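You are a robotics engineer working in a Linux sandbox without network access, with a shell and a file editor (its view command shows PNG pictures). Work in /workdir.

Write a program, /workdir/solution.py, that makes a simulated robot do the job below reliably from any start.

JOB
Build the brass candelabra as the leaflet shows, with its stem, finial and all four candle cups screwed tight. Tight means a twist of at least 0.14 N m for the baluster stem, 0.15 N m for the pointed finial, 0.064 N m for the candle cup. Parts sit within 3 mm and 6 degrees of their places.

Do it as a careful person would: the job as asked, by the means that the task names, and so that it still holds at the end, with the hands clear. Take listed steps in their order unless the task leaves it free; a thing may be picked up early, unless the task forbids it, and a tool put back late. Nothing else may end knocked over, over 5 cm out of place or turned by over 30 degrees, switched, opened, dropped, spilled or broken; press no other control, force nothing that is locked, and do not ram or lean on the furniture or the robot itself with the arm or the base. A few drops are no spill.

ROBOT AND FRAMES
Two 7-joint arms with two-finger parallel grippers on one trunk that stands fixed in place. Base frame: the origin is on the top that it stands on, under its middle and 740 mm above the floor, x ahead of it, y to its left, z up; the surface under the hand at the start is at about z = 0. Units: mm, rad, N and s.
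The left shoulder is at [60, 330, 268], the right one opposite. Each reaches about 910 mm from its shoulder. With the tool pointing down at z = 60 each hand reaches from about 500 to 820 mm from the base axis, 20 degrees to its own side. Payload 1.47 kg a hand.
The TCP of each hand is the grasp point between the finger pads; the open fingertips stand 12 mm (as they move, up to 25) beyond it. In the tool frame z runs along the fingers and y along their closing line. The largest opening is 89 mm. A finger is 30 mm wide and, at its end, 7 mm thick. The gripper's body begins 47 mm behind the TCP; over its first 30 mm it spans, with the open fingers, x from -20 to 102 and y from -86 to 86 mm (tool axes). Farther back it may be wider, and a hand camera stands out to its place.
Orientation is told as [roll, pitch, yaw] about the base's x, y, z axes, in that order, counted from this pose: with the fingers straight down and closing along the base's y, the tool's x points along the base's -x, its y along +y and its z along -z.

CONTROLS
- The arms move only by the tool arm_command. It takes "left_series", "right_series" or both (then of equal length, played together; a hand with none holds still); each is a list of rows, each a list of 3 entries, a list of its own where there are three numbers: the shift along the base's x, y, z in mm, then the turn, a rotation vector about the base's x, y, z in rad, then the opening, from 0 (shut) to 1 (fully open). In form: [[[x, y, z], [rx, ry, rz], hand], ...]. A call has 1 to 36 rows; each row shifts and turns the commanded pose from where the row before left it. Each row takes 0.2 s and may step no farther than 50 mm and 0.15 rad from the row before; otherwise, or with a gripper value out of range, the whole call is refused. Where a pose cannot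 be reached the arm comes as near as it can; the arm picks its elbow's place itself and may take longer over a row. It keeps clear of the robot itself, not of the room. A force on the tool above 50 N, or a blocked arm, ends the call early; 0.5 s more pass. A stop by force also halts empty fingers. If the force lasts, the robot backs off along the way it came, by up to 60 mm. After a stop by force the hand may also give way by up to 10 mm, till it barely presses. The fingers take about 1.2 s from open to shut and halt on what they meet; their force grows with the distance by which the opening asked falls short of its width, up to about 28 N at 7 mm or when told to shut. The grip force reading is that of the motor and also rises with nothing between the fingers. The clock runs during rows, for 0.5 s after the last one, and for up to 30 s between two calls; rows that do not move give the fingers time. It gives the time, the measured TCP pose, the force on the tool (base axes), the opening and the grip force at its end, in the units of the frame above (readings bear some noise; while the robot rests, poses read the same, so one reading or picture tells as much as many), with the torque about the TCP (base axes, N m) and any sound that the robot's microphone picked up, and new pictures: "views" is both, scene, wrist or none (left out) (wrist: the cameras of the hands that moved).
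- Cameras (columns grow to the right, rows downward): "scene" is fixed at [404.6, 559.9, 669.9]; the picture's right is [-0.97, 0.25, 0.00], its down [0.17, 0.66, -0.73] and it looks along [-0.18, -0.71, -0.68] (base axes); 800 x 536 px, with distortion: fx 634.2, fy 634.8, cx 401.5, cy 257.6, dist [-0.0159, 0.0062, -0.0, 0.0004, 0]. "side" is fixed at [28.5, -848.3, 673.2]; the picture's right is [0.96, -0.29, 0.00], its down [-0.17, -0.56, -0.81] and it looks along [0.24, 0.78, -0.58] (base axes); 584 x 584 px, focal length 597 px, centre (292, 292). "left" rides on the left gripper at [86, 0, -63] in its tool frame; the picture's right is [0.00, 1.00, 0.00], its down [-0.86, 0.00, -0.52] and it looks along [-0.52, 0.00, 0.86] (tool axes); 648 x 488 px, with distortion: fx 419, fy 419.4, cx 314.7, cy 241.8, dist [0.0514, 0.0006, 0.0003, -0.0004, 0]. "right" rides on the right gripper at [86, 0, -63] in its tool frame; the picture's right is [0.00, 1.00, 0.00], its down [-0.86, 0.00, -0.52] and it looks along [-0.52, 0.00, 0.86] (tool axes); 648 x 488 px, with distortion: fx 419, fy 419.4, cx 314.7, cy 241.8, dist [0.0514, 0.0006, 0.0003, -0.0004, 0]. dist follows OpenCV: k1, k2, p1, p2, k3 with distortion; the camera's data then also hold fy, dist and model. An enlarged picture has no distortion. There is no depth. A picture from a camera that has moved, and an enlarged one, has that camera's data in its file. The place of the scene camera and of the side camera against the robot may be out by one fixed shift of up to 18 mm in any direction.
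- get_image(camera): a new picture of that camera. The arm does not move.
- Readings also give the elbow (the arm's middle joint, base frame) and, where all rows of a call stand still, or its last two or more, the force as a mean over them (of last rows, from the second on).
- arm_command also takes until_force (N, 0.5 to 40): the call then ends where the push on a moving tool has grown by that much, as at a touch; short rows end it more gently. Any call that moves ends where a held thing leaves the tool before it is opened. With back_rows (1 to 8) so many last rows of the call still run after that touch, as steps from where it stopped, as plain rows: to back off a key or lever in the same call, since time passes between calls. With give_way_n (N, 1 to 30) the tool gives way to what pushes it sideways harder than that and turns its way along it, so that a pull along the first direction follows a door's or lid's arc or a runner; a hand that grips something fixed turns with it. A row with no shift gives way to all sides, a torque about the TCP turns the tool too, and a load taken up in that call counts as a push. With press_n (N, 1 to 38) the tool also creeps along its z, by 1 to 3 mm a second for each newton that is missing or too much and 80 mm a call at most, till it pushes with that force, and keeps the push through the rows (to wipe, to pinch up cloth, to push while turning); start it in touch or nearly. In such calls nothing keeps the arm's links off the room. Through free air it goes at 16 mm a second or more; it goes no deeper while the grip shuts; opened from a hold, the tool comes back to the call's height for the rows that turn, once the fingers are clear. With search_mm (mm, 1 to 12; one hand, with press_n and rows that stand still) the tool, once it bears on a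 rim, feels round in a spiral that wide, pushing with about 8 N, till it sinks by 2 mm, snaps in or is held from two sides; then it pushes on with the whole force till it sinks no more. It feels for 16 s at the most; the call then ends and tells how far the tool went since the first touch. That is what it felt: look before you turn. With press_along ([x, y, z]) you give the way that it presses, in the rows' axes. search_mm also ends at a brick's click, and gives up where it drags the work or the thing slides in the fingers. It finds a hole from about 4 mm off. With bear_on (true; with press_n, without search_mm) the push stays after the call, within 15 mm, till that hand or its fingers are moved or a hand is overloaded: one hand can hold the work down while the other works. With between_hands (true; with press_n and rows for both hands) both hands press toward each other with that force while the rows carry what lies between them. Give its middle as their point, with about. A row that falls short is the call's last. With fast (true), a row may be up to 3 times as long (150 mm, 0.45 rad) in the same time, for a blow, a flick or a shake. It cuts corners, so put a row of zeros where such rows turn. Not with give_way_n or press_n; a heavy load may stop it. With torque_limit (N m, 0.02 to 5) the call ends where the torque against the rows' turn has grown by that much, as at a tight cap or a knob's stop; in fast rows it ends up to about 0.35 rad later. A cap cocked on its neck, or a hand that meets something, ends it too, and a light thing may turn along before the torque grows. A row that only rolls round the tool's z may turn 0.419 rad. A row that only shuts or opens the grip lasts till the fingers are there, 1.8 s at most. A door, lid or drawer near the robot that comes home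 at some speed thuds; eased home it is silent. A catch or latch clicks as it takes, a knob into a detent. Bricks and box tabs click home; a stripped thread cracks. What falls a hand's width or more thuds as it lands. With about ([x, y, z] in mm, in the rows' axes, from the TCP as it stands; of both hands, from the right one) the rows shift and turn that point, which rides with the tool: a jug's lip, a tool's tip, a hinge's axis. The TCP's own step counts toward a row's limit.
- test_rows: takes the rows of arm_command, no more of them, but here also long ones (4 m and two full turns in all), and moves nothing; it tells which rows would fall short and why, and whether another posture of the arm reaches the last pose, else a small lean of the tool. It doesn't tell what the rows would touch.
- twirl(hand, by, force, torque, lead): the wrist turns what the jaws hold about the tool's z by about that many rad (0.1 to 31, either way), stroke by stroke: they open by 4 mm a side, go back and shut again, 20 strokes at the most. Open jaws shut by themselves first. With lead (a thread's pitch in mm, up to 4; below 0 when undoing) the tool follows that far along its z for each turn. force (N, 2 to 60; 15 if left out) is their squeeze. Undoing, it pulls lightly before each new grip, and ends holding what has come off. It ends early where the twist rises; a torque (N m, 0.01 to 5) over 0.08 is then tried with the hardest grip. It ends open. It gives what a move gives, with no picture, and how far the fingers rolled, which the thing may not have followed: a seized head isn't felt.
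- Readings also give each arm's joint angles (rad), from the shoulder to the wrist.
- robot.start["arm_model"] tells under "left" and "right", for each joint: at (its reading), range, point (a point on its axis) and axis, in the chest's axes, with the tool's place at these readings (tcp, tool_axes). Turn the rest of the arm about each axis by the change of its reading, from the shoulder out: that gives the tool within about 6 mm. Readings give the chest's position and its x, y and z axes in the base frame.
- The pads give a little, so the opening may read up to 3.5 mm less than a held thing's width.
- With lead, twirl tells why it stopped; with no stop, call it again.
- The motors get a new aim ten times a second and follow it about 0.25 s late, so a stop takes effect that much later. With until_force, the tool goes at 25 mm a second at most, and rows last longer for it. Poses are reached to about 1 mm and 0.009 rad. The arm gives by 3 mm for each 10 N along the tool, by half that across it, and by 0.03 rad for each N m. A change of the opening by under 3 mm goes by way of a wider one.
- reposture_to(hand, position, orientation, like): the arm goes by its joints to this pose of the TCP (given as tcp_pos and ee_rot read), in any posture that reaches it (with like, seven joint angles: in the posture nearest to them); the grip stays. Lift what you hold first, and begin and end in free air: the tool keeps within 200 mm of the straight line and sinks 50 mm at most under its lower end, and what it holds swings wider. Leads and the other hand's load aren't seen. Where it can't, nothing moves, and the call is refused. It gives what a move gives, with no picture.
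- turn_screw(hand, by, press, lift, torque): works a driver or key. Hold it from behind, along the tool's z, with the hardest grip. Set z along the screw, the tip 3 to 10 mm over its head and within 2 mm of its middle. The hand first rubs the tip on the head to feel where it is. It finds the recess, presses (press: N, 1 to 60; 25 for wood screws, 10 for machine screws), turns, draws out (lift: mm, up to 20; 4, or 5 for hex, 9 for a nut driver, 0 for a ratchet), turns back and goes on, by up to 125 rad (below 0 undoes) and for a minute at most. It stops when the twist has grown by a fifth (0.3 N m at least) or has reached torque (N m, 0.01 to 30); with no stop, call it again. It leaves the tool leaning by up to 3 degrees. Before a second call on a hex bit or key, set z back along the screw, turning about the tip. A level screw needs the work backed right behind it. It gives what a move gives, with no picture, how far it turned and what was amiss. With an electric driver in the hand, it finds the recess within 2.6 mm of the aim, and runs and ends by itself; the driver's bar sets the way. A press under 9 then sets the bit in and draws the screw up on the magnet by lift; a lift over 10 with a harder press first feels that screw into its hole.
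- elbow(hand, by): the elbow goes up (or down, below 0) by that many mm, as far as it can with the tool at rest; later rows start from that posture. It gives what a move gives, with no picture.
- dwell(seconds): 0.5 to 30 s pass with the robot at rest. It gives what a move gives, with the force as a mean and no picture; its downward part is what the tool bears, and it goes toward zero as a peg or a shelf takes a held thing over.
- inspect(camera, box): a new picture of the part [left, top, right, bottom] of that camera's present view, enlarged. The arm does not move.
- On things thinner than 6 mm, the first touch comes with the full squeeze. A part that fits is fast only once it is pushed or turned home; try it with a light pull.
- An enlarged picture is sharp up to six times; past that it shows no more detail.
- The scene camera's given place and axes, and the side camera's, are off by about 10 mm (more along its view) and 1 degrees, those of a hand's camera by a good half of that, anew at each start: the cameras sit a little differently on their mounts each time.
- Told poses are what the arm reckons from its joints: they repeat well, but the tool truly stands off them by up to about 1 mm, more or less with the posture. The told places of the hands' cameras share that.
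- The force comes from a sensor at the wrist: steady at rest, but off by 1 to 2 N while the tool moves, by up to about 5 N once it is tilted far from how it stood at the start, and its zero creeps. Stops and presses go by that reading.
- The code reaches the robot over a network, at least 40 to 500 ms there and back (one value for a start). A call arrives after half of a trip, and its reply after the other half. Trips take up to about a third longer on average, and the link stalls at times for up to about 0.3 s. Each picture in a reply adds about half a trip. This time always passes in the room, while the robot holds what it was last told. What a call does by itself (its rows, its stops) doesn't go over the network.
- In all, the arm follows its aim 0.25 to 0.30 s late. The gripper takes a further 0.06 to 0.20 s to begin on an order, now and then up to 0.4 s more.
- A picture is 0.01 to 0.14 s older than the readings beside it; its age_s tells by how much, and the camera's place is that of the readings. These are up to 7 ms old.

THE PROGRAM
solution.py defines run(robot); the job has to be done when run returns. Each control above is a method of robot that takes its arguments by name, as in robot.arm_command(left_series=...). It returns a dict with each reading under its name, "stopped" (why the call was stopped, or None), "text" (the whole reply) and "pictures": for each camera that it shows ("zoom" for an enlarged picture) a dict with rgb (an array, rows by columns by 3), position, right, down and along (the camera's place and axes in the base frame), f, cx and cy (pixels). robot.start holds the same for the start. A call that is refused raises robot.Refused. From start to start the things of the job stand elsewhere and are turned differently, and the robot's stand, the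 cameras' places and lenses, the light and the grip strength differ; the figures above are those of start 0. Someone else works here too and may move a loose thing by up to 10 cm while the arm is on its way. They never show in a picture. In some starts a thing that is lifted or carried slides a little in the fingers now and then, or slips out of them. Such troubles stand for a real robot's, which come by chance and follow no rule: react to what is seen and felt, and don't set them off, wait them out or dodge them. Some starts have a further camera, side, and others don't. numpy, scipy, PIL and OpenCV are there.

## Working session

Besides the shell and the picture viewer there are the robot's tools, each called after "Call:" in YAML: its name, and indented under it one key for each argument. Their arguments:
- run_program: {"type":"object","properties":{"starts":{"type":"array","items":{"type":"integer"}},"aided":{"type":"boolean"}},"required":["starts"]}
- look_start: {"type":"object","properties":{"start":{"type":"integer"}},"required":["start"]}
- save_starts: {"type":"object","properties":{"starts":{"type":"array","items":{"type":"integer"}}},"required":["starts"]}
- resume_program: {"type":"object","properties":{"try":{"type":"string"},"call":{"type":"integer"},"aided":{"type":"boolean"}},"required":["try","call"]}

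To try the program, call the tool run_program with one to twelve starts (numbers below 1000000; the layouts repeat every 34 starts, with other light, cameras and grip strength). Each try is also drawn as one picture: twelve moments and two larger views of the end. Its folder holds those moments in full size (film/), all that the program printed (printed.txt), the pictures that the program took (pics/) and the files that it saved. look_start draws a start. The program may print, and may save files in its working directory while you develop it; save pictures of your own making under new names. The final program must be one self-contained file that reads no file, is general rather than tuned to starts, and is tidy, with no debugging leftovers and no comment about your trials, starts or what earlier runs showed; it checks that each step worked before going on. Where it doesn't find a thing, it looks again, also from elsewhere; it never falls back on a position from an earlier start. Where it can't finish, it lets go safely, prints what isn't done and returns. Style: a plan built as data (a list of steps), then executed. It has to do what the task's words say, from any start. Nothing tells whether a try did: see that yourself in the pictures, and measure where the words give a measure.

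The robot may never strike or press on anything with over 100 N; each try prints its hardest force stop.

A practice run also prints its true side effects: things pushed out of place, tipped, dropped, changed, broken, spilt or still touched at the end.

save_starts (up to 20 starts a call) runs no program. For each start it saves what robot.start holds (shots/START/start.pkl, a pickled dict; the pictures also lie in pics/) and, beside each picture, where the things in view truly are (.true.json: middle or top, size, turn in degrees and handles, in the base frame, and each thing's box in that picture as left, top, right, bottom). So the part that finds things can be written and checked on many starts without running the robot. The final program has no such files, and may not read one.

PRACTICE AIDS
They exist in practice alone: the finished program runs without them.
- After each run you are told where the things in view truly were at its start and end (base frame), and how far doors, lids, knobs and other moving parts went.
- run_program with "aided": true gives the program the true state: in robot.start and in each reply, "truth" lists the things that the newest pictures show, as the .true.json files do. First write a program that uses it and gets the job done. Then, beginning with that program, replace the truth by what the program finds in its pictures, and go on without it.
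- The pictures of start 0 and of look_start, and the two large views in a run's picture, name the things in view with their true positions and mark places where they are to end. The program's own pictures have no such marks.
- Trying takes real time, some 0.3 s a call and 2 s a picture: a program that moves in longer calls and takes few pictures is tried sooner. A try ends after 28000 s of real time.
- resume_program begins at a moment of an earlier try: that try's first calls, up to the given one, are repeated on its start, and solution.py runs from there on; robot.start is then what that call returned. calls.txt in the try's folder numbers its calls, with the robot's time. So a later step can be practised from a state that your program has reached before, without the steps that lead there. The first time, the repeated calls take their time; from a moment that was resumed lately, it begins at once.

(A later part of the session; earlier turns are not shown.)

```bash
cd /workdir && cat src/l_build.py
```

```text
# ---------------------------------------------------------------- building

@dataclass(frozen=True)
class Joint:
    """How a part joins its host."""
    host: str
    seats: list  # the part's poses in the host's frame
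    depth: float  # how far it goes down over the stud or into the hole
    pitch: float = 0.0
    turns: float = 0.0
    twist: float = 0.0  # N m that count as tight
    press: float = 0.0  # N with which the foot is held down meanwhile


JOINTS = {
    "stem": Joint("foot", [pose(33.7 * Z)], 14.3, pitch=1.25, turns=4.6, twist=0.14, press=6),
    "hub": Joint("stem", [pose(105.2 * Z)], 29.8),
    "finial": Joint("hub", [pose(18 * Z)], 11.8, pitch=1.0, turns=5.8, twist=0.15, press=6),
    "arm": Joint("hub", [pose(HOLE_CIRCLE * quarter @ X + Z, quarter) for quarter in QUARTERS], 17.0),
    "pan": Joint("arm", [pose((ARM_REACH, 0, 46))], 12.0),
    "cup": Joint("arm", [pose((ARM_REACH, 0, 47.3))], 10.7, pitch=1.0, turns=3.0, twist=0.064, press=3),
}
TIPS = (HOLE_CIRCLE + ARM_REACH) * np.array([quarter @ X for quarter in QUARTERS])
IN_THE_WAY = {"stem": 0, "hub": 90, "finial": 90, "arm": 135, "pan": 160, "cup": 160}  # nearer to the site, a part would be shut in
PROBES = [np.zeros(3)] + [radius * turn(Z * (k + 0.3) * 2 * np.pi / count) @ X for radius, count in ((1.2, 5), (2.4, 9)) for k in range(count)]


class Builder(Handler):
    """The steps of the plan."""

    def site_costs(self, places):
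        """How much trouble it would be to build at each place."""
        tips = places[:, None, None] + np.array([TIPS @ turn(Z * by).T for by in STEPS_ROUND[:6]])[..., :2]
        costs = cramped(tips).sum(2).min(1) + 8 * ramp(150 - self.ground.at(self.ground.elbow_room, places), 0, 40)
        for part in self.loose():
            if part.kind != "foot":
                beyond = {"pan": 90, "cup": 90, "arm": 45}.get(part.kind, 0)
                costs += np.min([ramp(apart(places, hand.chain.shoulder) + beyond, 610, 660)
                                 + (not 200 < apart(part.centre, hand.chain.shoulder) < 700) for hand in self.hands], 0)
                costs += (1.5 if part.kind == "arm" else 1) * (apart(places, part.centre) < IN_THE_WAY[part.kind])
        return costs

    def choose_site(self):
        """Takes the foot's own place for the site, unless another one is clearly better."""
        foot, places = self.the("foot"), self.ground.places[::3, ::3].reshape(-1, 2)
        places = places[(self.ground.at(self.ground.room, places) > 66) & (apart(places, foot.centre) < 400)]
        places = np.r_[[foot.centre[:2]], places]
        crowd = sum(cKDTree(part.skin[:, :2]).query(places)[0] < 68 for part in self.loose() if part is not foot)
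        costs, lifted = self.site_costs(places), Goal(spun(pose(foot.frame[:3, 3] + 60 * Z)), lambda grasp, tools: 0)
        carried = np.any([(apart(places, hand.chain.shoulder) < HEAVY_REACH - 20)
                          & bool(self.planner(foot).transfer([hand], foot, lifted)) for hand in self.hands], 0)
        costs[1:] += (1.5 + apart(places, foot.centre) / 200 + crowd + 50 * ~carried)[1:]
        costs[0] += 100 * (foot.tilt > 0.1)
        self.site = places[costs.argmin()]
        note("SITE", foot.centre, costs[0], self.site, costs.min())  # DEV

    def clear_site(self):
        """Sets aside the parts that the candelabra would shut in."""
        moves = apart(self.the("foot").centre, self.site) > 5
        for part in sorted(self.loose(), key=lambda part: -part.centre[2]):
            if part.kind != "foot" and (apart(part.centre, self.site) < IN_THE_WAY[part.kind]
                                        or moves and apart(part.skin, self.site).min() < 68):
                self.uncover(part)
                self.set_aside(part)

    def stand_foot(self):
        """Brings the foot to the site, carrying it just over what lies between."""
        foot = self.the("foot")
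        if apart(foot.centre, self.site) > 5 and not foot.mounted:
            self.uncover(foot)
            goal = Goal(spun(pose((*self.site, 0))), lambda grasp, tools: only(lean_of(tools) < 1.1))
            hand = self.plan_and_pick(foot, goal)
            if hand:
                planner, load = self.planner(foot), apply(hand.hold, foot.shape.skin)
                target = pose((*self.site, 0), upended(foot.frame, Z))
                for height in (20, 40, 65, 95):
                    way = [shifted(frame, (height - frame[2, 3]) * Z) @ inverse(hand.hold) for frame in (foot.frame, target)]
                    if planner.follow(hand, *way, hand.joints, float(hand.gap), load)[1] < 9 and hand.can_move(*way):
                        hand.way_out = []
                        hand.go(*way, step=15)
                        self.check_grasp(hand)
                        break
                else:
                    target = self.carry(hand, goal).goal
                self.lower_and_release(hand, target)
        foot.mounted, self.site = True, foot.centre[:2]

    def the(self, kind):
        """The part of a kind that is to be dealt with next."""
        parts = self.loose(kind) or self.mounted(kind)[:COUNTS[kind] == 1]
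        if not parts:
            raise Lost(f"no {kind} is to be seen")
        return min(parts, key=lambda part: (self.troubles(part), 0 if self.site is None else apart(part.centre, self.site)))

    def seats(self, kind):
        """The hosts of the parts of this kind, each with the pose that such a part is to have."""
        return [(host, host.frame @ seat) for host in self.mounted(JOINTS[kind].host) for seat in JOINTS[kind].seats]

    def free_seats(self, kind):
        return [(host, seat) for host, seat in self.seats(kind)
                if all(apart(part.frame[:3, 3], seat[:3, 3]) > 12 for part in self.mounted(kind))]

    def seat_of(self, part):
        seat = min((seat for _, seat in self.seats(part.kind)), key=lambda seat: apart(seat[:3, 3], part.frame[:3, 3]))
        return pose(seat[:3, 3], upended(seat if part.kind == "arm" else part.frame, Z))

    def seat_goal(self, kind):
        joint, frames = JOINTS[kind], [pose(seat[:3, 3], upended(seat, Z)) for _, seat in self.free_seats(kind)]
        frames = frames if kind == "arm" else [frame for seat in frames for frame in spun(seat)]
        costs = np.array([cramped(apply(frame, TIPS)).sum() if kind == "hub" else 0 for frame in frames])
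        lean = 0.15 if joint.pitch or kind == "arm" else 0.9
        return Goal(frames, lambda grasp, tools: only((grasp.pinch.use == "fit") & (lean_of(tools) < lean)), costs - costs.min(), joint.depth)

    def locate_host(self, hand, host, point):
        """Looks closely at a part of the candelabra, and lets the others follow what is seen."""
        views = self.look(hand, (point + host.centre) / 2, 0.55 * host.shape.span + 14)
        slack = (4, 4, 2, 1.5, 1.5, 4) if host.kind == "arm" else (4, 4, 1.5, 0.1, 0.1, 10)
        seen = self.refit(host, views, slack, reach=(8, 4, 2, 1))
        if seen.support < FOUND:
            raise Lost(f"the {host.kind} is not where it was")
        if host.kind == "arm":
            axis = self.mounted("hub")[0].centre
            self.move_candelabra(by=bearing(turn(-Z * bearing(point - axis)) @ (apply(seen.frame, ARM_REACH * X + 46 * Z) - axis)))
            self.move_candelabra((seen.frame - host.frame)[:3, 3] * [1, 1, 0])
        else:
            self.move_candelabra((seen.frame - host.frame)[:3, 3] * [1, 1, 0])
            if host.kind == "hub":
                by = bearing(host.frame[:3, :3].T @ seen.frame[:3, 0])
                self.move_candelabra(by=(by + np.pi / 4) % (np.pi / 2) - np.pi / 4)
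                seen.frame[:3, :3] = host.frame[:3, :3]
        host.frame = seen.frame

    def insert(self, hand, goal):
        """Brings the part in the hand over its stud or into its hole, as far as it goes without turning."""
        part, joint = hand.held, JOINTS[hand.held.kind]
        aim = self.carry(hand, goal).goal[:3, 3]

        def nearest_seat():
            return min(self.free_seats(part.kind), key=lambda entry: apart(entry[1][:3, 3], aim))

        for probes in (PROBES[:6], PROBES):
            self.locate_host(hand, nearest_seat()[0], aim)
            seat = nearest_seat()[1]
            seat = pose(seat[:3, 3], upended(seat if part.kind == "arm" else part.frame, Z))
            end = seat @ inverse(hand.hold)
            if np.isinf(self.planner(part).crowding(end, float(hand.gap)) + goal.tool_costs(self.grasp_of(hand)).min()):
                raise Setback(f"the {part.kind} cannot be fitted as it is held")
            hand.go(shifted(end, (joint.depth + 15) * Z), step=20)
            for probe in probes:
                if self.sink(hand, shifted(end, probe), joint):
                    part.mounted = True
                    return
            hand.go(shifted(end, (joint.depth + 55) * Z), step=15, settle=1)
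            self.check_grasp(hand)
        raise Setback(f"the {part.kind} does not go on")

    def sink(self, hand, end, joint):
        """Lowers the part towards its seat, giving way where it rubs; tells whether it got there."""
        start = shifted(end, (joint.depth + 2.5) * Z)
        hand.go(shifted(hand.tool, max(0, (start - hand.tool)[2, 3]) * Z), start, step=5, settle=1)
        hand.go(start, settle=2)
        rest, stop = hand.force, joint.pitch * joint.turns
        for guard in (4, 5, 7, 9):
            aside = GIVE * (hand.force - rest) * [1, 1, 0]
            hand.command([(aside, np.zeros(3))] + [(-1.5 * Z, np.zeros(3))] * int((hand.tool - end)[2, 3] / 1.5 + 3), until_force=guard)
            left = (hand.tool - end)[2, 3]
            note("SINK", left.round(1), hand.force - rest, (hand.tool - end)[:2, 3])  # DEV
            if left < stop + 2 or (left > joint.depth - 2 and guard > 4):
                break
        return left < stop + 3

    def screw(self, hand, part, turns):
        """Turns the part in the hand by about so many turns and on till it is tight, then lets go."""
        joint, turned_by, top = JOINTS[part.kind], 0.0, hand.tool[2, 3]
        hand.held, part.checked = None, False
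        while not part.tight and turned_by < (joint.turns + 2.5) * 2 * np.pi:
            if hand.roll_room(1) < 1.2:
                self.regrip(hand, hand.roll_room(-1) - 0.35, top - joint.pitch * min(turns, turned_by / (2 * np.pi)))
            free_run = (turns - 0.35) * 2 * np.pi - turned_by
            by = min(hand.roll_room(1) - 0.35, free_run if free_run > 0.4 else 3)
            ran = hand.roll(by, step=0.41 if free_run > 0.4 else 0.1, axis=-Z, press_n=4, torque_limit=joint.twist + 0.02)
            turned_by += by
            note("STROKE", round(turned_by / 2 / np.pi, 2), hand.tool[:3, 3], hand.force, hand.torque)  # DEV
            if not ran:
                self.regrip(hand, max(0.2, 2 - hand.roll_room(1)), top - joint.pitch * min(turns, turned_by / (2 * np.pi)))
                part.tight = self.tighten(hand, joint)
        hand.set_gap(hand.pinch.width + 14)
        if not part.tight:
            raise Setback(f"the {part.kind} does not get tight")

    def regrip(self, hand, back, height):
        """Opens the fingers, rolls back and shuts them again at this height."""
        hand.set_gap(hand.pinch.width + 10)
        hand.roll(-back, axis=-Z, lift=height + 1 - hand.tool[2, 3])
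        rest = hand.force
        hand.set_gap(0)
        if abs(hand.gap - hand.pinch.width) > 4.5:
            hand.set_gap(hand.pinch.width + 14)
            raise Setback("the part is no longer between the fingers")
        hand.command([(GIVE * (hand.force - rest) * [1, 1, 0], np.zeros(3))])

    def tighten(self, hand, joint):
        """Turns on in small steps till the twist stays well above what is asked; tells whether it did."""
        rest, twists, aim = hand.torque[2], [0.0], 2 * joint.twist
        hand.command([Hand.STILL] * 4, press_n=joint.press)
        for _ in range(20):
            by = np.clip((aim - twists[-1]) / 3, 0.025, 0.07) if twists[-1] < aim else 0
            hand.command([(np.zeros(3), -Z * by), Hand.STILL, Hand.STILL])
            twists.append(hand.torque[2] - rest)
            note("TWIST", round(twists[-1], 2), hand.force)  # DEV
            if min(twists[-2:]) > 0.85 * aim or min(twists[-4:]) > joint.twist + 0.04:
                return True
        return np.median(twists[-6:]) > joint.twist + 0.02

    def check_seat(self, hand, part):
        """Looks whether a part that has been let go sits as it should; if it is off its seat, it counts as loose again."""
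        joint, seat = JOINTS[part.kind], self.seat_of(part)
        views = self.look(hand, apply(seat, part.shape.middle), 0.55 * part.shape.span + 18)
        slack, fits = (4, 4, 3, 2, 2, 4 if part.kind == "arm" else 10), []
        for share in (0, 0.5, 1):
            part.frame = shifted(seat, share * joint.depth * Z)
            fits.append(self.refit(part, views, slack, reach=(6, 3, 1.5, 1)))
        seen = max(fits, key=lambda seen: seen.support)
        off = (seen.frame - seat)[:3, 3]
        note("SEAT", part.kind, off, round(np.degrees(seen.tilt), 1), round(seen.support, 2))  # DEV
        part.frame = seen.frame if seen.support > FOUND else seat
        if seen.support > FOUND and abs(off[2] - 0.5) < 2.7 + (joint.depth if joint.pitch else 0) and seen.tilt < 0.09:
            part.tight &= off[2] < 3
            if part.kind in ("stem", "hub", "finial"):
                part.frame = pose(seat[:3, 3] + off[2] * Z * (off[2] > 3), upended(seen.frame, Z))
                self.move_candelabra(off * [1, 1, 0])
        elif not part.tight:
            part.mounted = False
            raise (Setback if seen.support > FOUND else Lost)(f"the {part.kind} does not sit in its place")
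        part.checked = True

    def back_off(self, hand, part):
        hand.go(shifted(hand.tool, (JOINTS[part.kind].depth + 55) * Z), step=15, settle=1)
        self.check_seat(hand, part)

    def mount(self, kind, count):
        """Puts a part on the candelabra, so that it has so many of that kind, and screws it tight if it has a thread."""
        joint = JOINTS[kind]
        if len(self.mounted(kind)) < count:
            part, goal = self.the(kind), self.seat_goal(kind)
            hand = self.take(part, goal)
            self.insert(hand, goal)
            if joint.pitch and lean_of(hand.tool) < 0.05 and apart(hand.tool[:3, 3], part.frame[:3, 3]) < 2.5:
                self.screw(hand, part, joint.turns)
            else:
                hand.let_go(self.grasp_of(hand).gap)
            self.back_off(hand, part)
        for part in self.mounted(kind):
            if not part.checked or (joint.pitch and not part.tight):
                self.revisit(part)

    def revisit(self, part):
        """Goes back to a part on the candelabra, to check its seat and to turn it till it is tight."""
        joint, pinch = JOINTS[part.kind], PINCHES[part.kind][0]
        grasp = Grasp(pinch.from_above(), pinch)
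        goal = Goal(spun(pose(self.seat_of(part)[:3, 3])), lambda grasp, tools: 0, depth=joint.depth)
        routes = [self.planner(part).bring(hand, part, grasp, goal) for hand in self.hands]
        for route in sorted(filter(None, routes), key=lambda route: route.cost):
            hand = route.hand
            hand.opening = grasp.gap / FULL_GAP
            if self.enter(route):
                self.check_seat(hand, part)
                if joint.pitch and not part.tight:
                    self.grip(hand, part, pose(part.frame[:3, 3], route.goal[:3, :3]) @ grasp.tool, pinch)
                    self.screw(hand, part, max(0, (part.frame - self.seat_of(part))[2, 3] / joint.pitch - 1.5))
                    self.back_off(hand, part)
                    if not part.tight:
                        raise Setback(f"the {part.kind} is not screwed home")
                return
        raise Setback(f"there is no way to the {part.kind}")

    def free_hands(self):
        """Sets down what the hands hold and takes them up."""
        for hand in sorted(self.hands, key=lambda hand: hand.presents):
            if hand.held:
                hand.presents = False
                self.set_down(hand)
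            elif hand.opening == 0:
                hand.set_gap(hand.gap + 14)
            self.rise(hand)

    def withdraw(self):
        for hand in self.hands:
            self.park(hand)

    def give_up(self):
        """Lowers what is still held till it touches something, lets it go, and takes the hands out of the way."""
        for hand in self.hands:
            with contextlib.suppress(Setback, self.robot.Refused):
                if hand.held:
                    hand.move(shifted(hand.tool, -hand.held.skin[:, 2].min() * Z), step=5, guard=6)
                    hand.let_go(hand.gap + 14)
                self.park(hand)

    def perform(self, action, *arguments):
        """Does one step of the plan, starting it anew after a setback; tells whether it is done."""
        for attempt in range(1, TRIES + 1):
            try:
                self.free_hands()
                if self.stale and action not in ("make_room", "withdraw"):
                    self.take_stock()
                getattr(self, action)(*arguments)
                return True
            except (Setback, self.robot.Refused) as setback:
                print(f"{action}{arguments}: {setback}")
                note("SETBACK", action, arguments, setback)  # DEV
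                self.stale |= isinstance(setback, Lost) or attempt % 4 == 0
                if attempt % 5 == 0:
                    self.dead_ends.clear()
        return False


TRIES = 14
PLAN = [
    ("make_room",),
    ("choose_site",),
    ("clear_site",),
    ("stand_foot",),
    ("mount", "stem", 1),
    ("mount", "hub", 1),
    ("mount", "finial", 1),
    *[("mount", kind, count) for kind in ("arm", "pan", "cup") for count in (1, 2, 3, 4)],
    ("withdraw",),
]


def run(robot):
    builder = Builder(robot)
    for number, step in enumerate(PLAN):
        note("STEP", step)  # DEV
        if not builder.perform(*step):
            if not builder.perform("withdraw"):
                builder.give_up()
            print("Not done:", *PLAN[number:-1])
            return
    print("The candelabra is built.")
```

```bash
cd /workdir && cat src/b_shapes.py src/e_fit.py src/g_ground.py; cat dev/hooks.py dev/lg.sh; ls; ls runs 2>/dev/null | tail -30
```

```text
# ---------------------------------------------------------------- shapes of the parts

def resample(corners, step):
    """The polyline through the corners, with points at most `step` apart."""
    corners = np.array(corners, float)
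    pieces = [np.linspace(a, b, int(np.ceil(length(b - a) / step)), endpoint=False) for a, b in itertools.pairwise(corners)]
    return np.concatenate(pieces + [corners[-1:]])


def lathed(profile, at=(0, 0, 0), square=False, scallops=0.0):
    """Rings round a vertical axis, from (radius, height) corners listed with the metal on their left."""
    profile = resample(profile, 1.6)
    count = 24 if square else 8 * int(np.clip(profile[:, 0].max() / 1.9, 4, 22))
    around = np.arange(count) * 2 * np.pi / count
    ring = np.c_[np.cos(around), np.sin(around), np.zeros(count)]
    if square:
        ring /= np.abs(ring).max(1, keepdims=True)
    radius = profile[:, :1] + scallops * np.cos(12 * around) * (profile[:, :1] > 15) * profile[:, 1:] / 10
    return np.maximum(radius, 0.01)[..., None] * ring + profile[:, 1:, None] * Z + at


def bent_tube(path, radius):
    """Rings along a smooth curve through (x, z) corners."""
    curve = CubicSpline(np.r_[0, np.cumsum(np.linalg.norm(np.diff(path, axis=0), axis=1))], np.insert(path, 1, 0, 1))
    along = np.arange(0, curve.x[-1], 1.5)
    across = np.cross(Y, unit(curve(along, 1)))[:, None]
    around = np.arange(24)[:, None] * 2 * np.pi / 24
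    return curve(along)[:, None] + radius * (np.cos(around) * across + np.sin(around) * Y)


class Shape:
    """A surface made of stacks of rings: its facets and the edges between them."""

    def __init__(self, *stacks):
        centres, normals, edges = [], [], []
        for rings in stacks:
            onward = np.roll(rings, -1, 1)
            normal = unit(np.cross(onward[:-1] - rings[1:], onward[1:] - rings[:-1]))
            centres.append((rings[:-1] + rings[1:] + onward[:-1] + onward[1:]).reshape(-1, 3) / 4)
            normals.append(normal.reshape(-1, 3))
            for start, end, *sides in ((rings[1:-1], onward[1:-1], normal[:-1], normal[1:]),
                                       (rings[:-1], rings[1:], normal, np.roll(normal, 1, 1))):
                edges.append(np.stack([(start + end) / 2, end - start, *sides], 2).reshape(-1, 4, 3))
        self.points, self.normals = np.concatenate(centres), np.concatenate(normals)
        self.edges = np.concatenate(edges)
        self.sharp = (self.edges[:, 2] * self.edges[:, 3]).sum(1) < 0.75
        low, high = self.points.min(0), self.points.max(0)
        self.middle, self.height, self.span = (low + high) / 2, high[2], length(high - low)
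        spaced = np.unique((self.points // 4).astype(int), axis=0, return_index=True)[1]
        spaced = np.random.default_rng(0).permutation(spaced)
        self.skin, normals = self.points[spaced], self.normals[spaced]
        self.tree = cKDTree(self.points)
        self.inside, outside = self.skin - 1.5 * normals, self.skin + 5 * normals
        outside = outside[(self.distance(outside) > 3.5) & (((outside - self.middle) * normals).sum(1) > 0)]
        self.outside = np.resize(outside, self.inside.shape)
        self.heart = self.inside[np.linalg.norm(self.inside - self.middle, axis=1).argmin()]
        self.girth = min(high - low)

    def distance(self, points):
        """How far points lie outside the surface (negative within)."""
        distance, nearest = self.tree.query(points)
        return distance * np.sign(((points - self.points[nearest]) * self.normals[nearest]).sum(-1))


HOLE_CIRCLE, ARM_REACH = 19.0, 71.7
QUARTERS = [turn(Z * k * np.pi / 2) for k in range(4)]
SHAPES = {
    "foot": Shape(lathed([(56, 0), (57.8, 0), (57.8, 4.2), (55, 5), (45, 9), (35, 14.5), (25, 21), (19, 26.5), (16, 31),
                          (15.1, 33.7), (3.8, 33.7), (3.8, 46.8), (3.1, 48), (0, 48)])),
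    "stem": Shape(lathed([(0, 0), (15, 0), (15, 4.3), (10, 10.5), (10, 16), (11.4, 22), (14, 29), (14.7, 35), (14.8, 42),
                          (14, 48), (13, 55), (11.7, 62), (10.4, 70), (9, 78), (8, 86.5), (10.5, 90), (11.2, 92),
                          (8.5, 97), (9, 99), (13, 104), (13, 105.2), (2.9, 105.2), (2.9, 133), (2, 135), (0, 135)])),
    "hub": Shape(lathed([(3.2, 2), (3.2, 0), (26.5, 0), (27.9, 1.4), (27.9, 16.3), (26.5, 18), (3.2, 18), (3.2, 16)]),
                 *(lathed([(5, 18), (4, 18), (4, 0), (5, 0)], HOLE_CIRCLE * quarter @ X, square=True)
                   for quarter in QUARTERS)),
    "finial": Shape(lathed([(0, 0), (9.9, 0), (9.9, 3.4), (7, 7), (6.7, 18), (7.5, 21), (6, 26), (10, 33), (11.8, 38),
                            (11.8, 43), (9.9, 49), (5.7, 57.4), (1, 68), (0, 68)])),
    "arm": Shape(lathed([(0, 0), (3, 0), (4, 1.6), (4, 17), (5.5, 17), (5.5, 31.8), (0, 31.8)], square=True),
                 bent_tube([(5.3, 25.4), (17.3, 30.3), (21.7, 28.3), (32.2, 17.7), (41.6, 6.9), (47.2, 4.3), (60.2, 5.3),
                            (64.9, 9.3), (71.2, 20.5), (71.7, 26.8), (71.7, 34)], 4.3),
                 lathed([(4.3, 34), (7, 36.8), (4.7, 39.8), (10, 43.3), (10, 46), (2.7, 46), (2.7, 57), (1.9, 58), (0, 58)],
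                        ARM_REACH * X)),
    "pan": Shape(lathed([(3.8, 1), (3.8, 0), (21.8, 0), (24, 10), (22.4, 10), (20.8, 2.3), (3.8, 2.3), (3.8, 1)],
                        scallops=0.55)),
    "cup": Shape(lathed([(0, 0), (9.9, 0), (9.9, 3), (7.5, 6.5), (8, 9), (9.5, 12), (12.9, 15.6), (13.4, 22), (13.4, 30),
                         (13.8, 36), (14.4, 40), (14.4, 41.5), (11.4, 41.5), (11.4, 20), (0, 20)])),
}

# ---------------------------------------------------------------- fitting a shape to the edges in pictures

def visible_edges(shape, frame, view):
    """Points on the edges that the view shows, the direction across each, and which of them are outlines."""
    eye = apply(inverse(frame), view.camera[:3, 3])
    middle, along, left, right = shape.edges.transpose(1, 0, 2)
    sight = unit(eye - middle)
    facing = np.c_[(left * sight).sum(1), (right * sight).sum(1)]
    outline = facing[:, 0] * facing[:, 1] < 0
    shown = outline | (shape.sharp & (facing > 0).all(1))
    middle, along, sight, outward = middle[shown], along[shown], sight[shown], (left + right)[shown]
    across = np.where(shape.sharp[shown, None], np.cross(along, sight), outward - sight * (outward * sight).sum(1)[:, None])
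    across = unit(across) * np.where((across * outward).sum(1) < 0, -1, 1)[:, None]
    points = apply(frame, middle)

    cell = 1.6 * view.pixels_per_mm(frame[:3, 3])
    everything = np.concatenate([points, apply(frame, shape.points - 1.7 * shape.normals), view.screens])
    cells = np.clip(view.project(everything), 0, view.size) // cell @ [1, view.size[0] // cell + 1]
    cells, depth = cells.astype(int), np.linalg.norm(everything - view.camera[:3, 3], axis=1)
    nearest, count = np.full(cells.max() + 1, np.inf), len(points)
    np.minimum.at(nearest, cells[count:], depth[count:])
    keep = np.flatnonzero((depth[:count] < nearest[cells[:count]] + 4) & view.sees(points))
    keep = keep[np.unique((middle[keep] // 1.5).astype(int), axis=0, return_index=True)[1]]
    return points[keep], across[keep] @ frame[:3, :3].T, outline[shown][keep]


def edge_marks(view, image, points, across, outline, reach):
    """The strongest changes met across each edge point: how far off they are (mm), and how strong (0 to 1)."""
    step = max(1 / view.pixels_per_mm(points[0]), reach / 30)
    offsets = np.arange(-int(reach / step) - 4, int(reach / step) + 5) * step
    sideways = np.cross(across, unit(points - view.camera[:3, 3]))
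    lines = points[:, None] + offsets[:, None] * across[:, None]
    profile = np.mean([view.sample(image, lines + shift * sideways[:, None]) for shift in (-0.5, -0.17, 0.17, 0.5)], 0)
    slope = np.linalg.norm(ndimage.gaussian_filter1d(profile[..., :3], 1.0, axis=1, order=1), axis=2)
    drop = np.roll(profile[..., 3], 3, 1) - np.roll(profile[..., 3], -3, 1)
    drop = np.where(outline[:, None], np.maximum(drop, 0), np.maximum(np.abs(drop), 0.25))
    before, after = np.roll(slope, 1, 1), np.roll(slope, -1, 1)
    strength = (slope > before) * (slope >= after) * slope ** 2 / (slope ** 2 + 0.012 ** 2) * (0.15 + 0.85 * drop)
    strength[:, :3] = strength[:, -3:] = 0
    place = offsets + step * (after - before) / (2 * np.maximum(2 * slope - before - after, 1e-9))
    best = np.argsort(-strength, axis=1)[:, :4]
    return np.take_along_axis(place, best, 1), np.take_along_axis(strength, best, 1)


def edge_image(view):
    return np.dstack([np.sqrt(view.rgb / np.float32(255)), view.brass()])


def fit(shape, frame, views, slack, axes=np.eye(3), reach=(5, 2, 1), play=0.3):
    """Moves a shape onto its edges in the views; gives its pose and the share of its edges that were found.

    slack: how far it may shift along (mm) and turn about (degrees) the axes; play: how far a view may be off (mm).
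    """
    images = [edge_image(view) for view in views]
    stiffness = 1 / np.r_[slack[:3], np.radians(slack[3:]), np.full(2 * len(views), play)] ** 2
    moved, support = np.zeros(len(stiffness)), 0.0
    for width in reach:
        centre, rows, marks = apply(frame, shape.middle), [], []
        for k, (view, image) in enumerate(zip(views, images)):
            points, across, outline = visible_edges(shape, frame, view)
            if len(points) > 10:
                row = np.zeros((len(points), len(stiffness)))
                row[:, :6] = np.c_[across @ axes, np.cross(points - centre, across) @ axes]
                row[:, 6 + 2 * k:8 + 2 * k] = across @ view.camera[:3, :2]
                rows.append(row)
                marks.append(edge_marks(view, image, points, across, outline, width + play))
        if not rows:
            return frame, 0.0
        rows, (places, strengths) = np.concatenate(rows), np.concatenate(marks, 1)
        change = np.r_[np.zeros(6), moved[6:]]
        moved[6:] = 0
        for blur in np.geomspace(width / 2, max(width / 5, play * 0.7), 12):
            pull = strengths * np.exp(-0.5 * ((places - (rows @ change)[:, None]) / blur) ** 2)
            weight = pull / (pull.sum(1, keepdims=True) + 0.3) / (3 * blur) ** 2
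            normal = rows.T @ (rows * weight.sum(1, keepdims=True)) + np.diag(stiffness)
            change = np.linalg.solve(normal, rows.T @ (weight * places).sum(1) - stiffness * moved)
        moved += change
        frame = shifted(turned(frame, axes @ change[3:6], centre), axes @ change[:3])
        support = float(pull.max(1).mean())
    return frame, support



# ---------------------------------------------------------------- everything else on the table

POSTS = {(60, 330): 68, (60, -330): 68, (0, 0): 52}  # the robot's own, and how far from their axes it keeps its grippers
LEAFLET_SLOPE = 1.8  # the leaflets stand at the back, leaning away from the robot


def plane_sweep(views, levels, step):
    """For each level and cell: how many views see it, the share that see bare table through it, and how their colours differ."""
    images = []
    for view in views:
        table, light = view.table(), np.log(cv2.GaussianBlur(np.float32(view.rgb[..., 1]), (0, 0), 1.2) + 6)
        light -= np.median(light[table > 0.5]) if table.mean() > 0.02 else np.median(light)
        colour = np.dstack([cv2.GaussianBlur(view.hues(), (0, 0), 1) * np.float32([3, 2]),
                            3.1 * light - 2.5 * cv2.GaussianBlur(light, (0, 0), 4)])
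        image = np.dstack([colour, (colour ** 2).sum(2), table, np.ones_like(table)]) * view.lens.beside_fingers[..., None]
        images.append(cv2.resize(image, None, fx=0.5, fy=0.5, interpolation=cv2.INTER_AREA))
    result = []
    for height in levels:
        total = sum(laid_flat(view, image, height, step) for view, image in zip(views, images))
        count = np.maximum(total[..., 5], 1)
        spread = (total[..., 3] - (total[..., :3] ** 2).sum(2) / count + 0.15) / np.maximum(count - 1, 0.3)
        result.append((count, total[..., 4] / count, cv2.blur(np.sqrt(np.maximum(spread, 0)), (3, 3))))
    return np.moveaxis(result, 1, 0)


class Ground:
    """A height map of what stands on the table besides the parts."""

    STEP = 4.0

    def __init__(self, views, parts):
        levels = np.r_[0:60:4, 60:270:8]
        count, bare, spread = plane_sweep(views, levels, self.STEP)
        solid = np.cumprod((bare[1:] < 0.15) & (count[1:] > 1.5), axis=0).sum(0)
        hull = ndimage.median_filter(levels[np.cumprod(bare[1:] < 0.15, axis=0).sum(0)], 3)
        spread += 0.0002 * levels[:, None, None] + (np.arange(len(levels))[:, None, None] > solid)
        heights = ndimage.median_filter(levels[np.where(spread.min(0) < 0.45, spread.argmin(0), solid)], 3)
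        tall = ndimage.binary_dilation(cv2.blur(np.float32(heights > 80), (15, 15)) > 0.3, iterations=6)
        self.places = grid(*map(np.arange, heights.shape)) * self.STEP + WORK_AREA[0]
        leaflets = ndimage.binary_dilation(tall, iterations=12) & (self.places[..., 0] > 400) & ndimage.binary_opening(hull > 4, iterations=6)
        leaflets = ndimage.binary_dilation(np.cumsum(ndimage.binary_dilation(leaflets, np.ones((1, 7))), axis=0) > 0)
        slopes = np.minimum(LEAFLET_SLOPE * self.STEP * (np.cumsum(leaflets, axis=0) + 0.5), levels[-1])
        heights = np.where(leaflets, slopes, np.where(tall, hull, heights))

        covered = cKDTree(np.concatenate([part.skin[:, :2] for part in parts] + [[(-1e3, 0)]])).query(self.places)[0] < 7
        heights = heights[tuple(ndimage.distance_transform_edt(covered, return_distances=False, return_indices=True))]
        self.heights = np.where(covered, ndimage.minimum_filter(heights, 3), heights)
        unsure = (count[0] < 2.5) | (self.places[..., 0] < 10)
        for place in POSTS:
            unsure |= apart(self.places, place) < 82
        self.heights[unsure] = 0
        border = np.pad(np.zeros_like(unsure[:-1, 1:-1]), ((0, 1), (1, 1)), constant_values=True)
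        self.room = self.STEP * ndimage.distance_transform_edt(~(border | unsure | ndimage.binary_opening(self.heights > 2)))
        self.elbow_room = self.STEP * ndimage.distance_transform_edt(~(border | ndimage.binary_opening(self.heights > 130, iterations=2)))
        lowest = ndimage.minimum_filter(self.heights, 3)
        self.points = np.concatenate([np.insert(self.places[(self.heights >= z) & (lowest <= z)], 2, z, 1)[::1 if z < 50 else 3]
                                      for z in levels[2:]])

    def at(self, values, places):
        index = np.moveaxis((np.asarray(places)[..., :2] - WORK_AREA[0]) / self.STEP, -1, 0)
        return ndimage.map_coordinates(values, index, order=0, mode="nearest")

# ---- dev hooks
import os, pickle, time, traceback
np.set_printoptions(precision=2,suppress=True,linewidth=200)
DEBUG=None
class _D: log=None; t=0; calls=0; t0=time.time(); n=0; surveys=0
def note(*a):
    if _D.log is None: _D.log=open('log.txt','w')
    print(f"[{_D.t:.0f}s c{_D.calls} r{time.time()-_D.t0:.0f}]",*a,file=_D.log,flush=True)
def trace(hand,r):
    _D.t=r['t']; extra=[l[:150] for l in r['text'].split('\n') if not l.startswith(('left_','right_','chest','t:'))] if _D.calls else []
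    note('  .',hand.side[0],r[hand.side+'_tcp_pos'],np.array(r[hand.side+'_ee_rot']),'F',r[hand.side+'_force'],'T',r[hand.side+'_wrist_torque'],'g',r[hand.side+'_finger_gap'],'q',hand.joints,*extra)
def describe(x):
    if isinstance(x,Transfer): return f"{x.part.kind} {x.part.centre.round()} tilt {np.degrees(x.part.tilt):.0f} pinch {PINCHES[x.part.kind].index(x.grasp.pinch)} cost {x.cost:.1f} fetch {describe(x.fetch)} bring {describe(x.bring)}"
    return f"{x.hand.side[0]}{x.end[:3,3].round()} lean {np.degrees(lean_of(x.end)):.0f} c{x.cost:.1f}"
def keep(bench,views):
    note('STOCK',len(bench.parts),[(p.kind,p.centre.round().astype(int).tolist(),int(np.degrees(p.tilt)),round(p.support,2)) for p in bench.loose()])
    pickle.dump(dict(parts=[(p.kind,p.frame,p.support,p.mounted) for p in bench.parts],ground=bench.ground.__dict__,
        lens={h.side:h.lens.__dict__ for h in bench.hands},views=[dict(v.__dict__,rgb=cv2.imencode('.jpg',v.rgb,[1,95])[1],lens='left' if v.lens is bench.hands[0].lens else 'right') for v in views]),open(f'stock{_D.surveys}.pkl','wb')); _D.surveys+=1
def record(part,seen,views,tag='fit',axes=np.eye(3)):
    _D.n+=1; d=(seen.centre-part.centre)@axes; w=np.degrees(rotation_vector(seen.frame[:3,:3]@part.frame[:3,:3].T))@axes
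    note(tag.upper(),_D.n,part.kind,'at',seen.frame[:3,3],'moved',d,w,'support',round(seen.support,2))
    os.makedirs('fits',exist_ok=True); ims=[]
    for v in views[:2]:
        im=v.rgb.copy(); p,a,o=visible_edges(part.shape,seen.frame,v)
        for uv in (v.project(p) if len(p) else []): cv2.circle(im,tuple((uv*8).round().astype(int).tolist()),8,(255,0,0),-1,cv2.LINE_AA,3)
        ims.append(cv2.resize(im,(648,488)))
    if ims: cv2.imwrite(f'fits/{_D.n:03d}_{tag}_{part.kind}.jpg',np.hstack(ims)[:,:,::-1])
    pickle.dump(dict(kind=part.kind,guess=part.frame,seen=seen.frame,axes=axes,views=[dict(v.__dict__,rgb=cv2.imencode('.jpg',v.rgb,[1,95])[1],screens=np.float16(v.screens),load=np.float16(v.load),lens=dict(mount=v.lens.mount,table_tint=v.lens.table_tint)) for v in views]),open(f'fits/{_D.n:03d}.pkl','wb'))
class _Count:
    def __init__(s,r): s._r=r; s.start=r.start; s.Refused=r.Refused
    def __getattr__(s,k):
        f=getattr(s._r,k)
        def g(**a):
            _D.calls+=1
            return f(**a)
        return g
_run=run
def run(robot):
    try: _run(_Count(robot))
    except Exception: note(traceback.format_exc()); raise
#!/bin/bash
# lg.sh RUN FROMCALL TOCALL [raw]
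f=/workdir/runs/$1/log.txt
python3 - "$f" "$2" "$3" "$4" <<'PY'
import sys,re
f,a,b,raw=sys.argv[1:5]
for l in open(f):
    m=re.match(r'\[(\d+)s c(\d+) r\d+\] (.*)',l)
    if not m: print(l.rstrip()); continue
    t,c,x=m.groups()
    if not int(a)<=int(c)<=int(b) or x.startswith('test every'): continue
    if x.startswith('  .'):
        if not raw: continue
        if raw!='q': x=re.sub(r" q \[[^\]]*?(\S+?) *\]",r" q7 \1",x)
        x=x.replace(', ',' ').replace('stopped in row','STOP')
    elif not raw and x.startswith(('TWIST','STROKE')): continue
    print(t,'c'+c,re.sub(r' +',' ',x).replace('[ ','[').replace(' ]',']')[:260])
PY
dev
pics
runs
shots
solution.py
src
start0
view
007_start6
008_start12
008_start13
008_start46
008_start47
009_start0
009_start1
009_start10
009_start17
009_start25
009_start33
009_start4
009_start7
010_start10
011_start0
011_start6
012_start103
012_start106
012_start110
012_start112
012_start119
012_start123
013_start0
013_start1
014_start140
014_start144
014_start145
014_start146
014_start157
014_start159
```

```bash
cd /workdir && for r in 140 144 145 146 157 159; do echo "== $r"; grep -E "SETBACK|TOO NEAR|GAP|TOUCH|passed its limit|blocked" runs/014_start$r/log.txt | sed -E 's/ q \[[^]]*\]//' | cut -c1-200 | awk 'NR<=22'; done
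```

```text
== 140
[1351s c788 r1923] SETBACK mount ('cup', 3) the arm is not where it was
[1545s c897 r2211] SETBACK mount ('cup', 3) the arm is not where it was
== 144
[169s c92 r263] GAP 0.0
[170s c93 r264] SETBACK stand_foot () the fingers did not shut on the foot
[181s c102 r278] SETBACK stand_foot () the foot is no longer where it was
== 145
[199s c114 r321] GAP 0.0
[200s c115 r322] SETBACK stand_foot () the fingers did not shut on the foot
[210s c124 r336] SETBACK stand_foot () the foot is no longer where it was
[364s c216 r567] SETBACK stand_foot () the foot has slipped out of the fingers
[1813s c1094 r2601] SETBACK mount ('cup', 4) the arm is not where it was
== 146
[7s c6 r6]   . r [221.9, -806.3, 404.6] [-0.19 -0.14  2.17] F [2.1, 3.1, -0.2] T [-0.22, 0.12, 0.32] g 88.8 stops so far: 1, the hardest at 50 N stopped (right hand): the force on the tool passed its 
[12s c9 r10]   . r [48.3, -812.4, 449.7] [0.   0.01 1.54] F [0.3, 4.3, -0.1] T [-0.4, 0.04, 0.06] g 88.8 stops so far: 2, the hardest at 50 N stopped (right hand): the force on the tool passed its lim
[13s c11 r11]   . r [47.2, -815.3, 445.9] [0.   0.04 1.56] F [0.5, -0.1, -0.7] T [0.05, 0.06, -0.01] g 88.8 right joints allow a turn about the tool's z of: [2.967, -2.967] stops so far: 3, the hardes
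[27s c21 r30]   . r [47.5, -817.4, 444.6] [0.   0.06 1.56] F [0.1, 0.7, -0.3] T [-0.08, 0.03, -0.01] g 88.8 stops so far: 4, the hardest at 65 N stopped (right hand): the force on the tool passed its 
[31s c24 r32]   . r [47.0, -812.6, 450.7] [-0.    0.01  1.55] F [-0.2, 7.4, 3.4] T [-1.19, -0.02, 0.0] g 88.8 stops so far: 5, the hardest at 65 N stopped (right hand): the force on the tool passed it
[32s c26 r34]   . r [46.8, -817.1, 445.3] [0.   0.06 1.56] F [0.4, 0.8, 0.0] T [-0.09, 0.07, 0.01] g 88.8 right joints allow a turn about the tool's z of: [2.967, -2.967] stops so far: 6, the hardest 
[44s c36 r49]   . r [46.8, -818.0, 443.2] [0.   0.07 1.56] F [0.0, -0.1, -1.1] T [0.02, -0.01, -0.02] g 88.8 stops so far: 7, the hardest at 86 N stopped (right hand): the force on the tool passed its
[48s c39 r52]   . r [46.6, -812.8, 451.1] [0.   0.01 1.54] F [-0.4, 12.2, 5.6] T [-1.98, -0.11, 0.08] g 88.8 stops so far: 8, the hardest at 86 N stopped (right hand): the force on the tool passed its
[49s c41 r53]   . r [46.3, -814.7, 448.9] [0.   0.03 1.55] F [-0.2, 0.9, -0.4] T [-0.09, -0.01, -0.01] g 88.8 right joints allow a turn about the tool's z of: [2.967, -2.967] stops so far: 9, the hard
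[62s c51 r69]   . r [46.0, -816.6, 445.5] [0.   0.05 1.55] F [0.2, 0.0, -0.6] T [0.01, 0.04, 0.0] g 88.8 stops so far: 10, the hardest at 86 N stopped (right hand): the force on the tool passed its li
[66s c54 r72]   . r [45.9, -812.8, 450.8] [0.   0.01 1.54] F [0.0, 5.4, 1.9] T [-0.86, 0.0, 0.03] g 88.8 stops so far: 11, the hardest at 86 N stopped (right hand): the force on the tool passed its li
[66s c56 r73]   . r [45.8, -814.3, 446.7] [0.   0.03 1.55] F [0.0, 0.7, -0.4] T [-0.09, 0.0, 0.01] g 88.8 right joints allow a turn about the tool's z of: [2.967, -2.967] stops so far: 12, the hardest
[166s c104 r256]   . r [156.8, -821.2, 466.8] [0.1  0.01 1.99] F [-1.0, 5.9, 1.4] T [-0.72, -0.13, 0.14] g 88.8 stops so far: 13, the hardest at 86 N stopped (right hand): the force on the tool passed
[170s c107 r261]   . r [46.6, -812.7, 450.9] [-0.    0.01  1.54] F [-0.4, 2.1, 0.2] T [-0.24, -0.03, -0.01] g 88.8 stops so far: 14, the hardest at 86 N stopped (right hand): the force on the tool pas
[171s c109 r262]   . r [47.1, -814.6, 447.8] [-0.    0.04  1.55] F [0.1, -0.1, -0.8] T [0.03, 0.01, 0.01] g 88.8 right joints allow a turn about the tool's z of: [2.967, -2.967] stops so far: 15, the 
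[205s c131 r310]   . r [46.4, -816.4, 446.1] [-0.    0.06  1.55] F [0.6, 0.1, -0.7] T [0.04, 0.1, 0.0] g 88.8 stops so far: 16, the hardest at 86 N stopped (right hand): the force on the tool passed i
[208s c134 r313]   . r [46.6, -812.3, 450.8] [-0.    0.01  1.55] F [-0.1, 3.1, 0.1] T [-0.32, -0.03, 0.05] g 88.8 stops so far: 17, the hardest at 86 N stopped (right hand): the force on the tool pass
[209s c136 r314]   . r [47.1, -815.9, 448.3] [-0.01  0.04  1.56] F [0.1, 2.3, 0.5] T [-0.32, 0.0, 0.05] g 88.8 right joints allow a turn about the tool's z of: [2.967, -2.967] stops so far: 18, the ha
[230s c150 r341]   . r [45.5, -816.8, 444.3] [-0.01  0.06  1.56] F [0.1, -0.2, -1.2] T [0.07, 0.01, -0.01] g 88.8 stops so far: 19, the hardest at 86 N stopped (right hand): the force on the tool pass
[233s c153 r346]   . r [45.8, -812.9, 450.2] [-0.    0.01  1.54] F [-1.0, 15.1, 5.6] T [-2.25, -0.18, 0.03] g 88.8 stops so far: 20, the hardest at 86 N stopped (right hand): the force on the tool pas
[234s c155 r347]   . r [45.8, -814.3, 447.5] [-0.    0.03  1.55] F [0.1, -0.1, -0.6] T [0.03, 0.01, 0.01] g 88.8 right joints allow a turn about the tool's z of: [2.967, -2.967] stops so far: 21, the 
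[387s c242 r575]   . r [212.5, -794.3, 364.2] [-0.15 -0.32  2.04] F [-0.2, 1.5, -0.8] T [0.02, 0.0, 0.07] g 20.4 the right wrist leant on something, up to 140 N stops so far: 22, the hardest at 86 N s
== 157
[996s c537 r1420] SETBACK mount ('arm', 4) the arm cannot be fitted as it is held
[1286s c692 r1837] SETBACK mount ('arm', 4) the arm does not go on
[1544s c842 r2180] SETBACK mount ('pan', 3) the pan has slipped out of the fingers
[2016s c1103 r2843] SETBACK mount ('cup', 2) the arm is not where it was
[2215s c1211 r3123] SETBACK mount ('cup', 2) the arm is not where it was
== 159
[1352s c835 r1981] GAP 0.0
[1353s c836 r1983] SETBACK mount ('cup', 3) the fingers did not shut on the cup
[1385s c860 r2027] SETBACK mount ('cup', 3) the arm is not where it was
[1563s c969 r2281] SETBACK mount ('cup', 3) the arm is not where it was
```

```bash
cd /workdir && grep -c "leant" runs/01[2-4]*/log.txt; grep -h "leant" runs/014_start146/log.txt | sed -E 's/stops so far.*//' | cut -c1-260 | head -8; grep -h -o "stops so far: [0-9]*, the hardest at [0-9]* N" runs/014*/log.txt | awk '{print $8}' | sort -n | uniq -c | tail; for r in 140 144 145 157 159; do grep -h -o "stops so far: [0-9]*, the hardest at [0-9]* N" runs/014_start$r/log.txt | tail -1; done; grep SETBACK runs/014_start146/log.txt | cut -c1-150
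```

```text
runs/012_start103/log.txt:0
runs/012_start106/log.txt:0
runs/012_start110/log.txt:0
runs/012_start112/log.txt:0
runs/012_start119/log.txt:0
runs/012_start123/log.txt:0
runs/013_start0/log.txt:0
runs/013_start1/log.txt:0
runs/014_start140/log.txt:0
runs/014_start144/log.txt:0
runs/014_start145/log.txt:0
runs/014_start146/log.txt:1
runs/014_start157/log.txt:0
runs/014_start159/log.txt:0
[387s c242 r575]   . r [212.5, -794.3, 364.2] [-0.15 -0.32  2.04] F [-0.2, 1.5, -0.8] T [0.02, 0.0, 0.07] g 20.4 q [-1.32  0.41  0.02  1.08  0.08  1.99 -0.15] the right wrist leant on something, up to 140 N 
      4 50
     10 65
    302 86
    269 100
    960 101
[873s c563 r1254] SETBACK mount ('arm', 1) the arm does not go on
[928s c606 r1324] SETBACK mount ('arm', 1) the arm has slipped out of the fingers
[1568s c1054 r2156] SETBACK mount ('arm', 4) no arm is to be seen
[2199s c1502 r3067] SETBACK mount ('cup', 2) the arm is not where it was
[2632s c1801 r3810] SETBACK mount ('cup', 4) the arm is not where it was
[2824s c1931 r4055] SETBACK mount ('cup', 4) the cup has slipped out of the fingers
```

```bash
cd /workdir && dev/lg.sh 014_start144 70 104 r | cut -c1-230; cat runs/014_start146/printed.txt | head -30; ls runs/014_start146
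```

```text
105 c70  . r [499.8 -399.5 319.8] [0. 0. -0.94] F [-0.2 0.0 0.0] T [-0.01 -0.03 0.0] g 88.7 q7 -2.34 right joints allow a turn about the tool's z of: [5.411 -0.698]
111 c72  . r [300.1 -430.2 319.7] [0. -0. 0.39] F [0.3 0.4 0.2] T [-0.07 0.05 0.0] g 88.7 q7 2.35
112 c73  . r [300.2 -430.2 319.9] [0. -0. 0.39] F [0.4 0.4 0.1] T [-0.06 0.06 0.0] g 88.7 q7 2.35 right joints allow a turn about the tool's z of: [2.269 -6.283]
114 c75  . r [300.0 -430.2 320.0] [-0. -0. 1.97] F [0.3 -0.2 0.4] T [0.03 0.05 0.0] g 88.7 q7 1.02 right joints allow a turn about the tool's z of: [3.84 -5.585]
117 c77  . r [299.7 -429.8 319.4] [-0.01 0.01 -2.75] F [0.3 -0.2 -0.1] T [0.03 0.05 -0.01] g 88.7 q7 -0.24 right joints allow a turn about the tool's z of: [5.411 -4.014]
119 c79  . r [300.0 -430.3 319.8] [0.01 0.01 -1.18] F [-0.1 0.1 0.1] T [-0.01 0.0 0.0] g 88.7 q7 -1.48 right joints allow a turn about the tool's z of: [6.283 -2.443]
119 c80 STOCK 16 [('foot', [317, 138, 24], 0, 0.39), ('stem', [325, 12, 68], 0, 0.35), ('pan', [270, -72, 21], 0, 0.34), ('pan', [277, -152, 21], 0, 0.33), ('pan', [350, -66, 21], 0, 0.32), ('pan', [356, -146, 21], 0, 0.32), ('hub
119 c80 SITE [316.61 138.39 24.05] 3.5 [320. 208.] 3.498204
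119 c80 STEP ('clear_site',)
119 c80 STEP ('stand_foot',)
119 c80 PICK foot [317. 138. 24.] tilt 0 pinch 0 cost 0.0 fetch r[317. 138. 60.] lean 0 c0.0 bring r[320. 208. 60.] lean 0 c0.0
153 c81  . r [316.4 139.1 329.3] [0.01 -0. 3.13] F [-0.1 -0.2 0.5] T [0.03 -0.01 0.0] g 88.7 q7 1.08
155 c83  . r [315.7 137.8 190.8] [0. 0. 3.14] F [0.0 0.0 0.0] T [-0.01 0.0 0.0] g 18.4 q7 1.08 right joints allow a turn about the tool's z of: [2.094 -4.189]
157 c85  . r [315.9 137.3 191.2] [0. 0. -1.6] F [-0.3 -0.1 0.7] T [0.01 -0.05 0.0] g 18.4 q7 -0.44 right joints allow a turn about the tool's z of: [3.491 -2.618]
159 c87  . r [316.1 138.0 191.1] [-0.01 0. 3.13] F [-0.2 -0.1 0.3] T [0.02 -0.02 0.0] g 18.4 q7 1.09 right joints allow a turn about the tool's z of: [2.094 -4.189]
159 c88 FIT 1 foot at [316.74 138.89 0.29] moved [0.12 0.5 0.25] [0. 0.01 0.29] support 0.58
164 c89  . r [317.2 138.4 95.6] [0. 0. 3.13] F [0.1 0.1 0.1] T [-0.03 0.02 0.01] g 18.4 q7 1.1 right joints allow a turn about the tool's z of: [2.094 -4.712]
166 c90  . r [316.2 138.9 60.4] [0. 0. 3.13] F [0.2 -0.3 0.2] T [0.05 0.03 0.0] g 18.4 q7 1.09 right joints allow a turn about the tool's z of: [2.618 -4.712]
167 c91  . r [316.7 139.2 60.4] [-0.01 0. -3.14] F [0.3 -0.5 0.3] T [0.07 0.04 0.0] g 18.4 q7 1.07 right joints allow a turn about the tool's z of: [2.618 -4.712]
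169 c92  . r [316.6 139.1 60.4] [-0.01 0. -3.14] F [0.3 -0.3 0.2] T [0.04 0.04 0.0] g 0.0 q7 1.07 right joints allow a turn about the tool's z of: [2.618 -4.712]
169 c92 GAP 0.0
170 c93  . r [316.6 139.1 60.3] [-0.01 0. -3.14] F [0.3 -0.4 0.3] T [0.05 0.05 0.0] g 20.1 q7 1.07 right joints allow a turn about the tool's z of: [2.618 -4.712]
170 c93 SETBACK stand_foot () the fingers did not shut on the foot
172 c94  . r [317.1 137.5 328.5] [-0.01 0. -3.14] F [0.3 -0.1 -0.2] T [0.0 0.04 0.0] g 20.1 q7 1.07 right joints allow a turn about the tool's z of: [1.92 -4.189]
172 c94 PICK foot [317. 139. 24.] tilt 0 pinch 0 cost 1.0 fetch r[317. 139. 60.] lean 0 c0.0 bring r[320. 208. 60.] lean 0 c0.0
175 c95  . r [316.2 138.7 329.5] [-0. 0. 2.09] F [0.3 0.1 0.3] T [-0.03 0.04 0.0] g 20.1 q7 2.12
177 c97  . r [317.2 138.9 190.5] [0. 0. 2.09] F [0.2 -0.3 0.2] T [0.04 0.03 0.0] g 18.7 q7 2.12 right joints allow a turn about the tool's z of: [1.047 -5.76]
179 c99  . r [316.9 138.9 190.7] [0. -0. -2.64] F [0.2 0.0 0.2] T [0.0 0.03 0.0] g 18.7 q7 0.6 right joints allow a turn about the tool's z of: [2.443 -4.189]
181 c101  . r [317.6 138.6 190.7] [0.01 -0. 2.1] F [0.3 0.0 0.0] T [0.0 0.04 0.0] g 18.7 q7 2.11 right joints allow a turn about the tool's z of: [1.047 -5.76]
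181 c102 FIT 2 foot at [317.22 138.86 0.18] moved [0.48 -0.03 0.18] [-0. 0. 0.09] support 0.02
181 c102 SETBACK stand_foot () the foot is no longer where it was
183 c103  . r [316.0 138.7 329.4] [0.01 0. 2.09] F [-0.1 -0.4 -0.1] T [0.04 -0.02 0.01] g 18.7 q7 2.13 right joints allow a turn about the tool's z of: [0.873 -5.236]
185 c104  . r [316.1 138.8 329.8] [0.01 0. 2.09] F [0.1 -0.1 0.3] T [0.01 0.02 0.0] g 88.7 q7 2.13 right joints allow a turn about the tool's z of: [0.873 -5.236]
mount('arm', 1): the arm does not go on
mount('arm', 1): the arm has slipped out of the fingers
mount('arm', 4): no arm is to be seen
mount('cup', 2): the arm is not where it was
mount('cup', 4): the arm is not where it was
mount('cup', 4): the cup has slipped out of the fingers
The candelabra is built.
calls.txt
film
film.png
fits
log.txt
pics
printed.txt
solution.py
stock0.pkl
stock1.pkl
stock2.pkl
stock3.pkl
stock4.pkl
stock5.pkl
```

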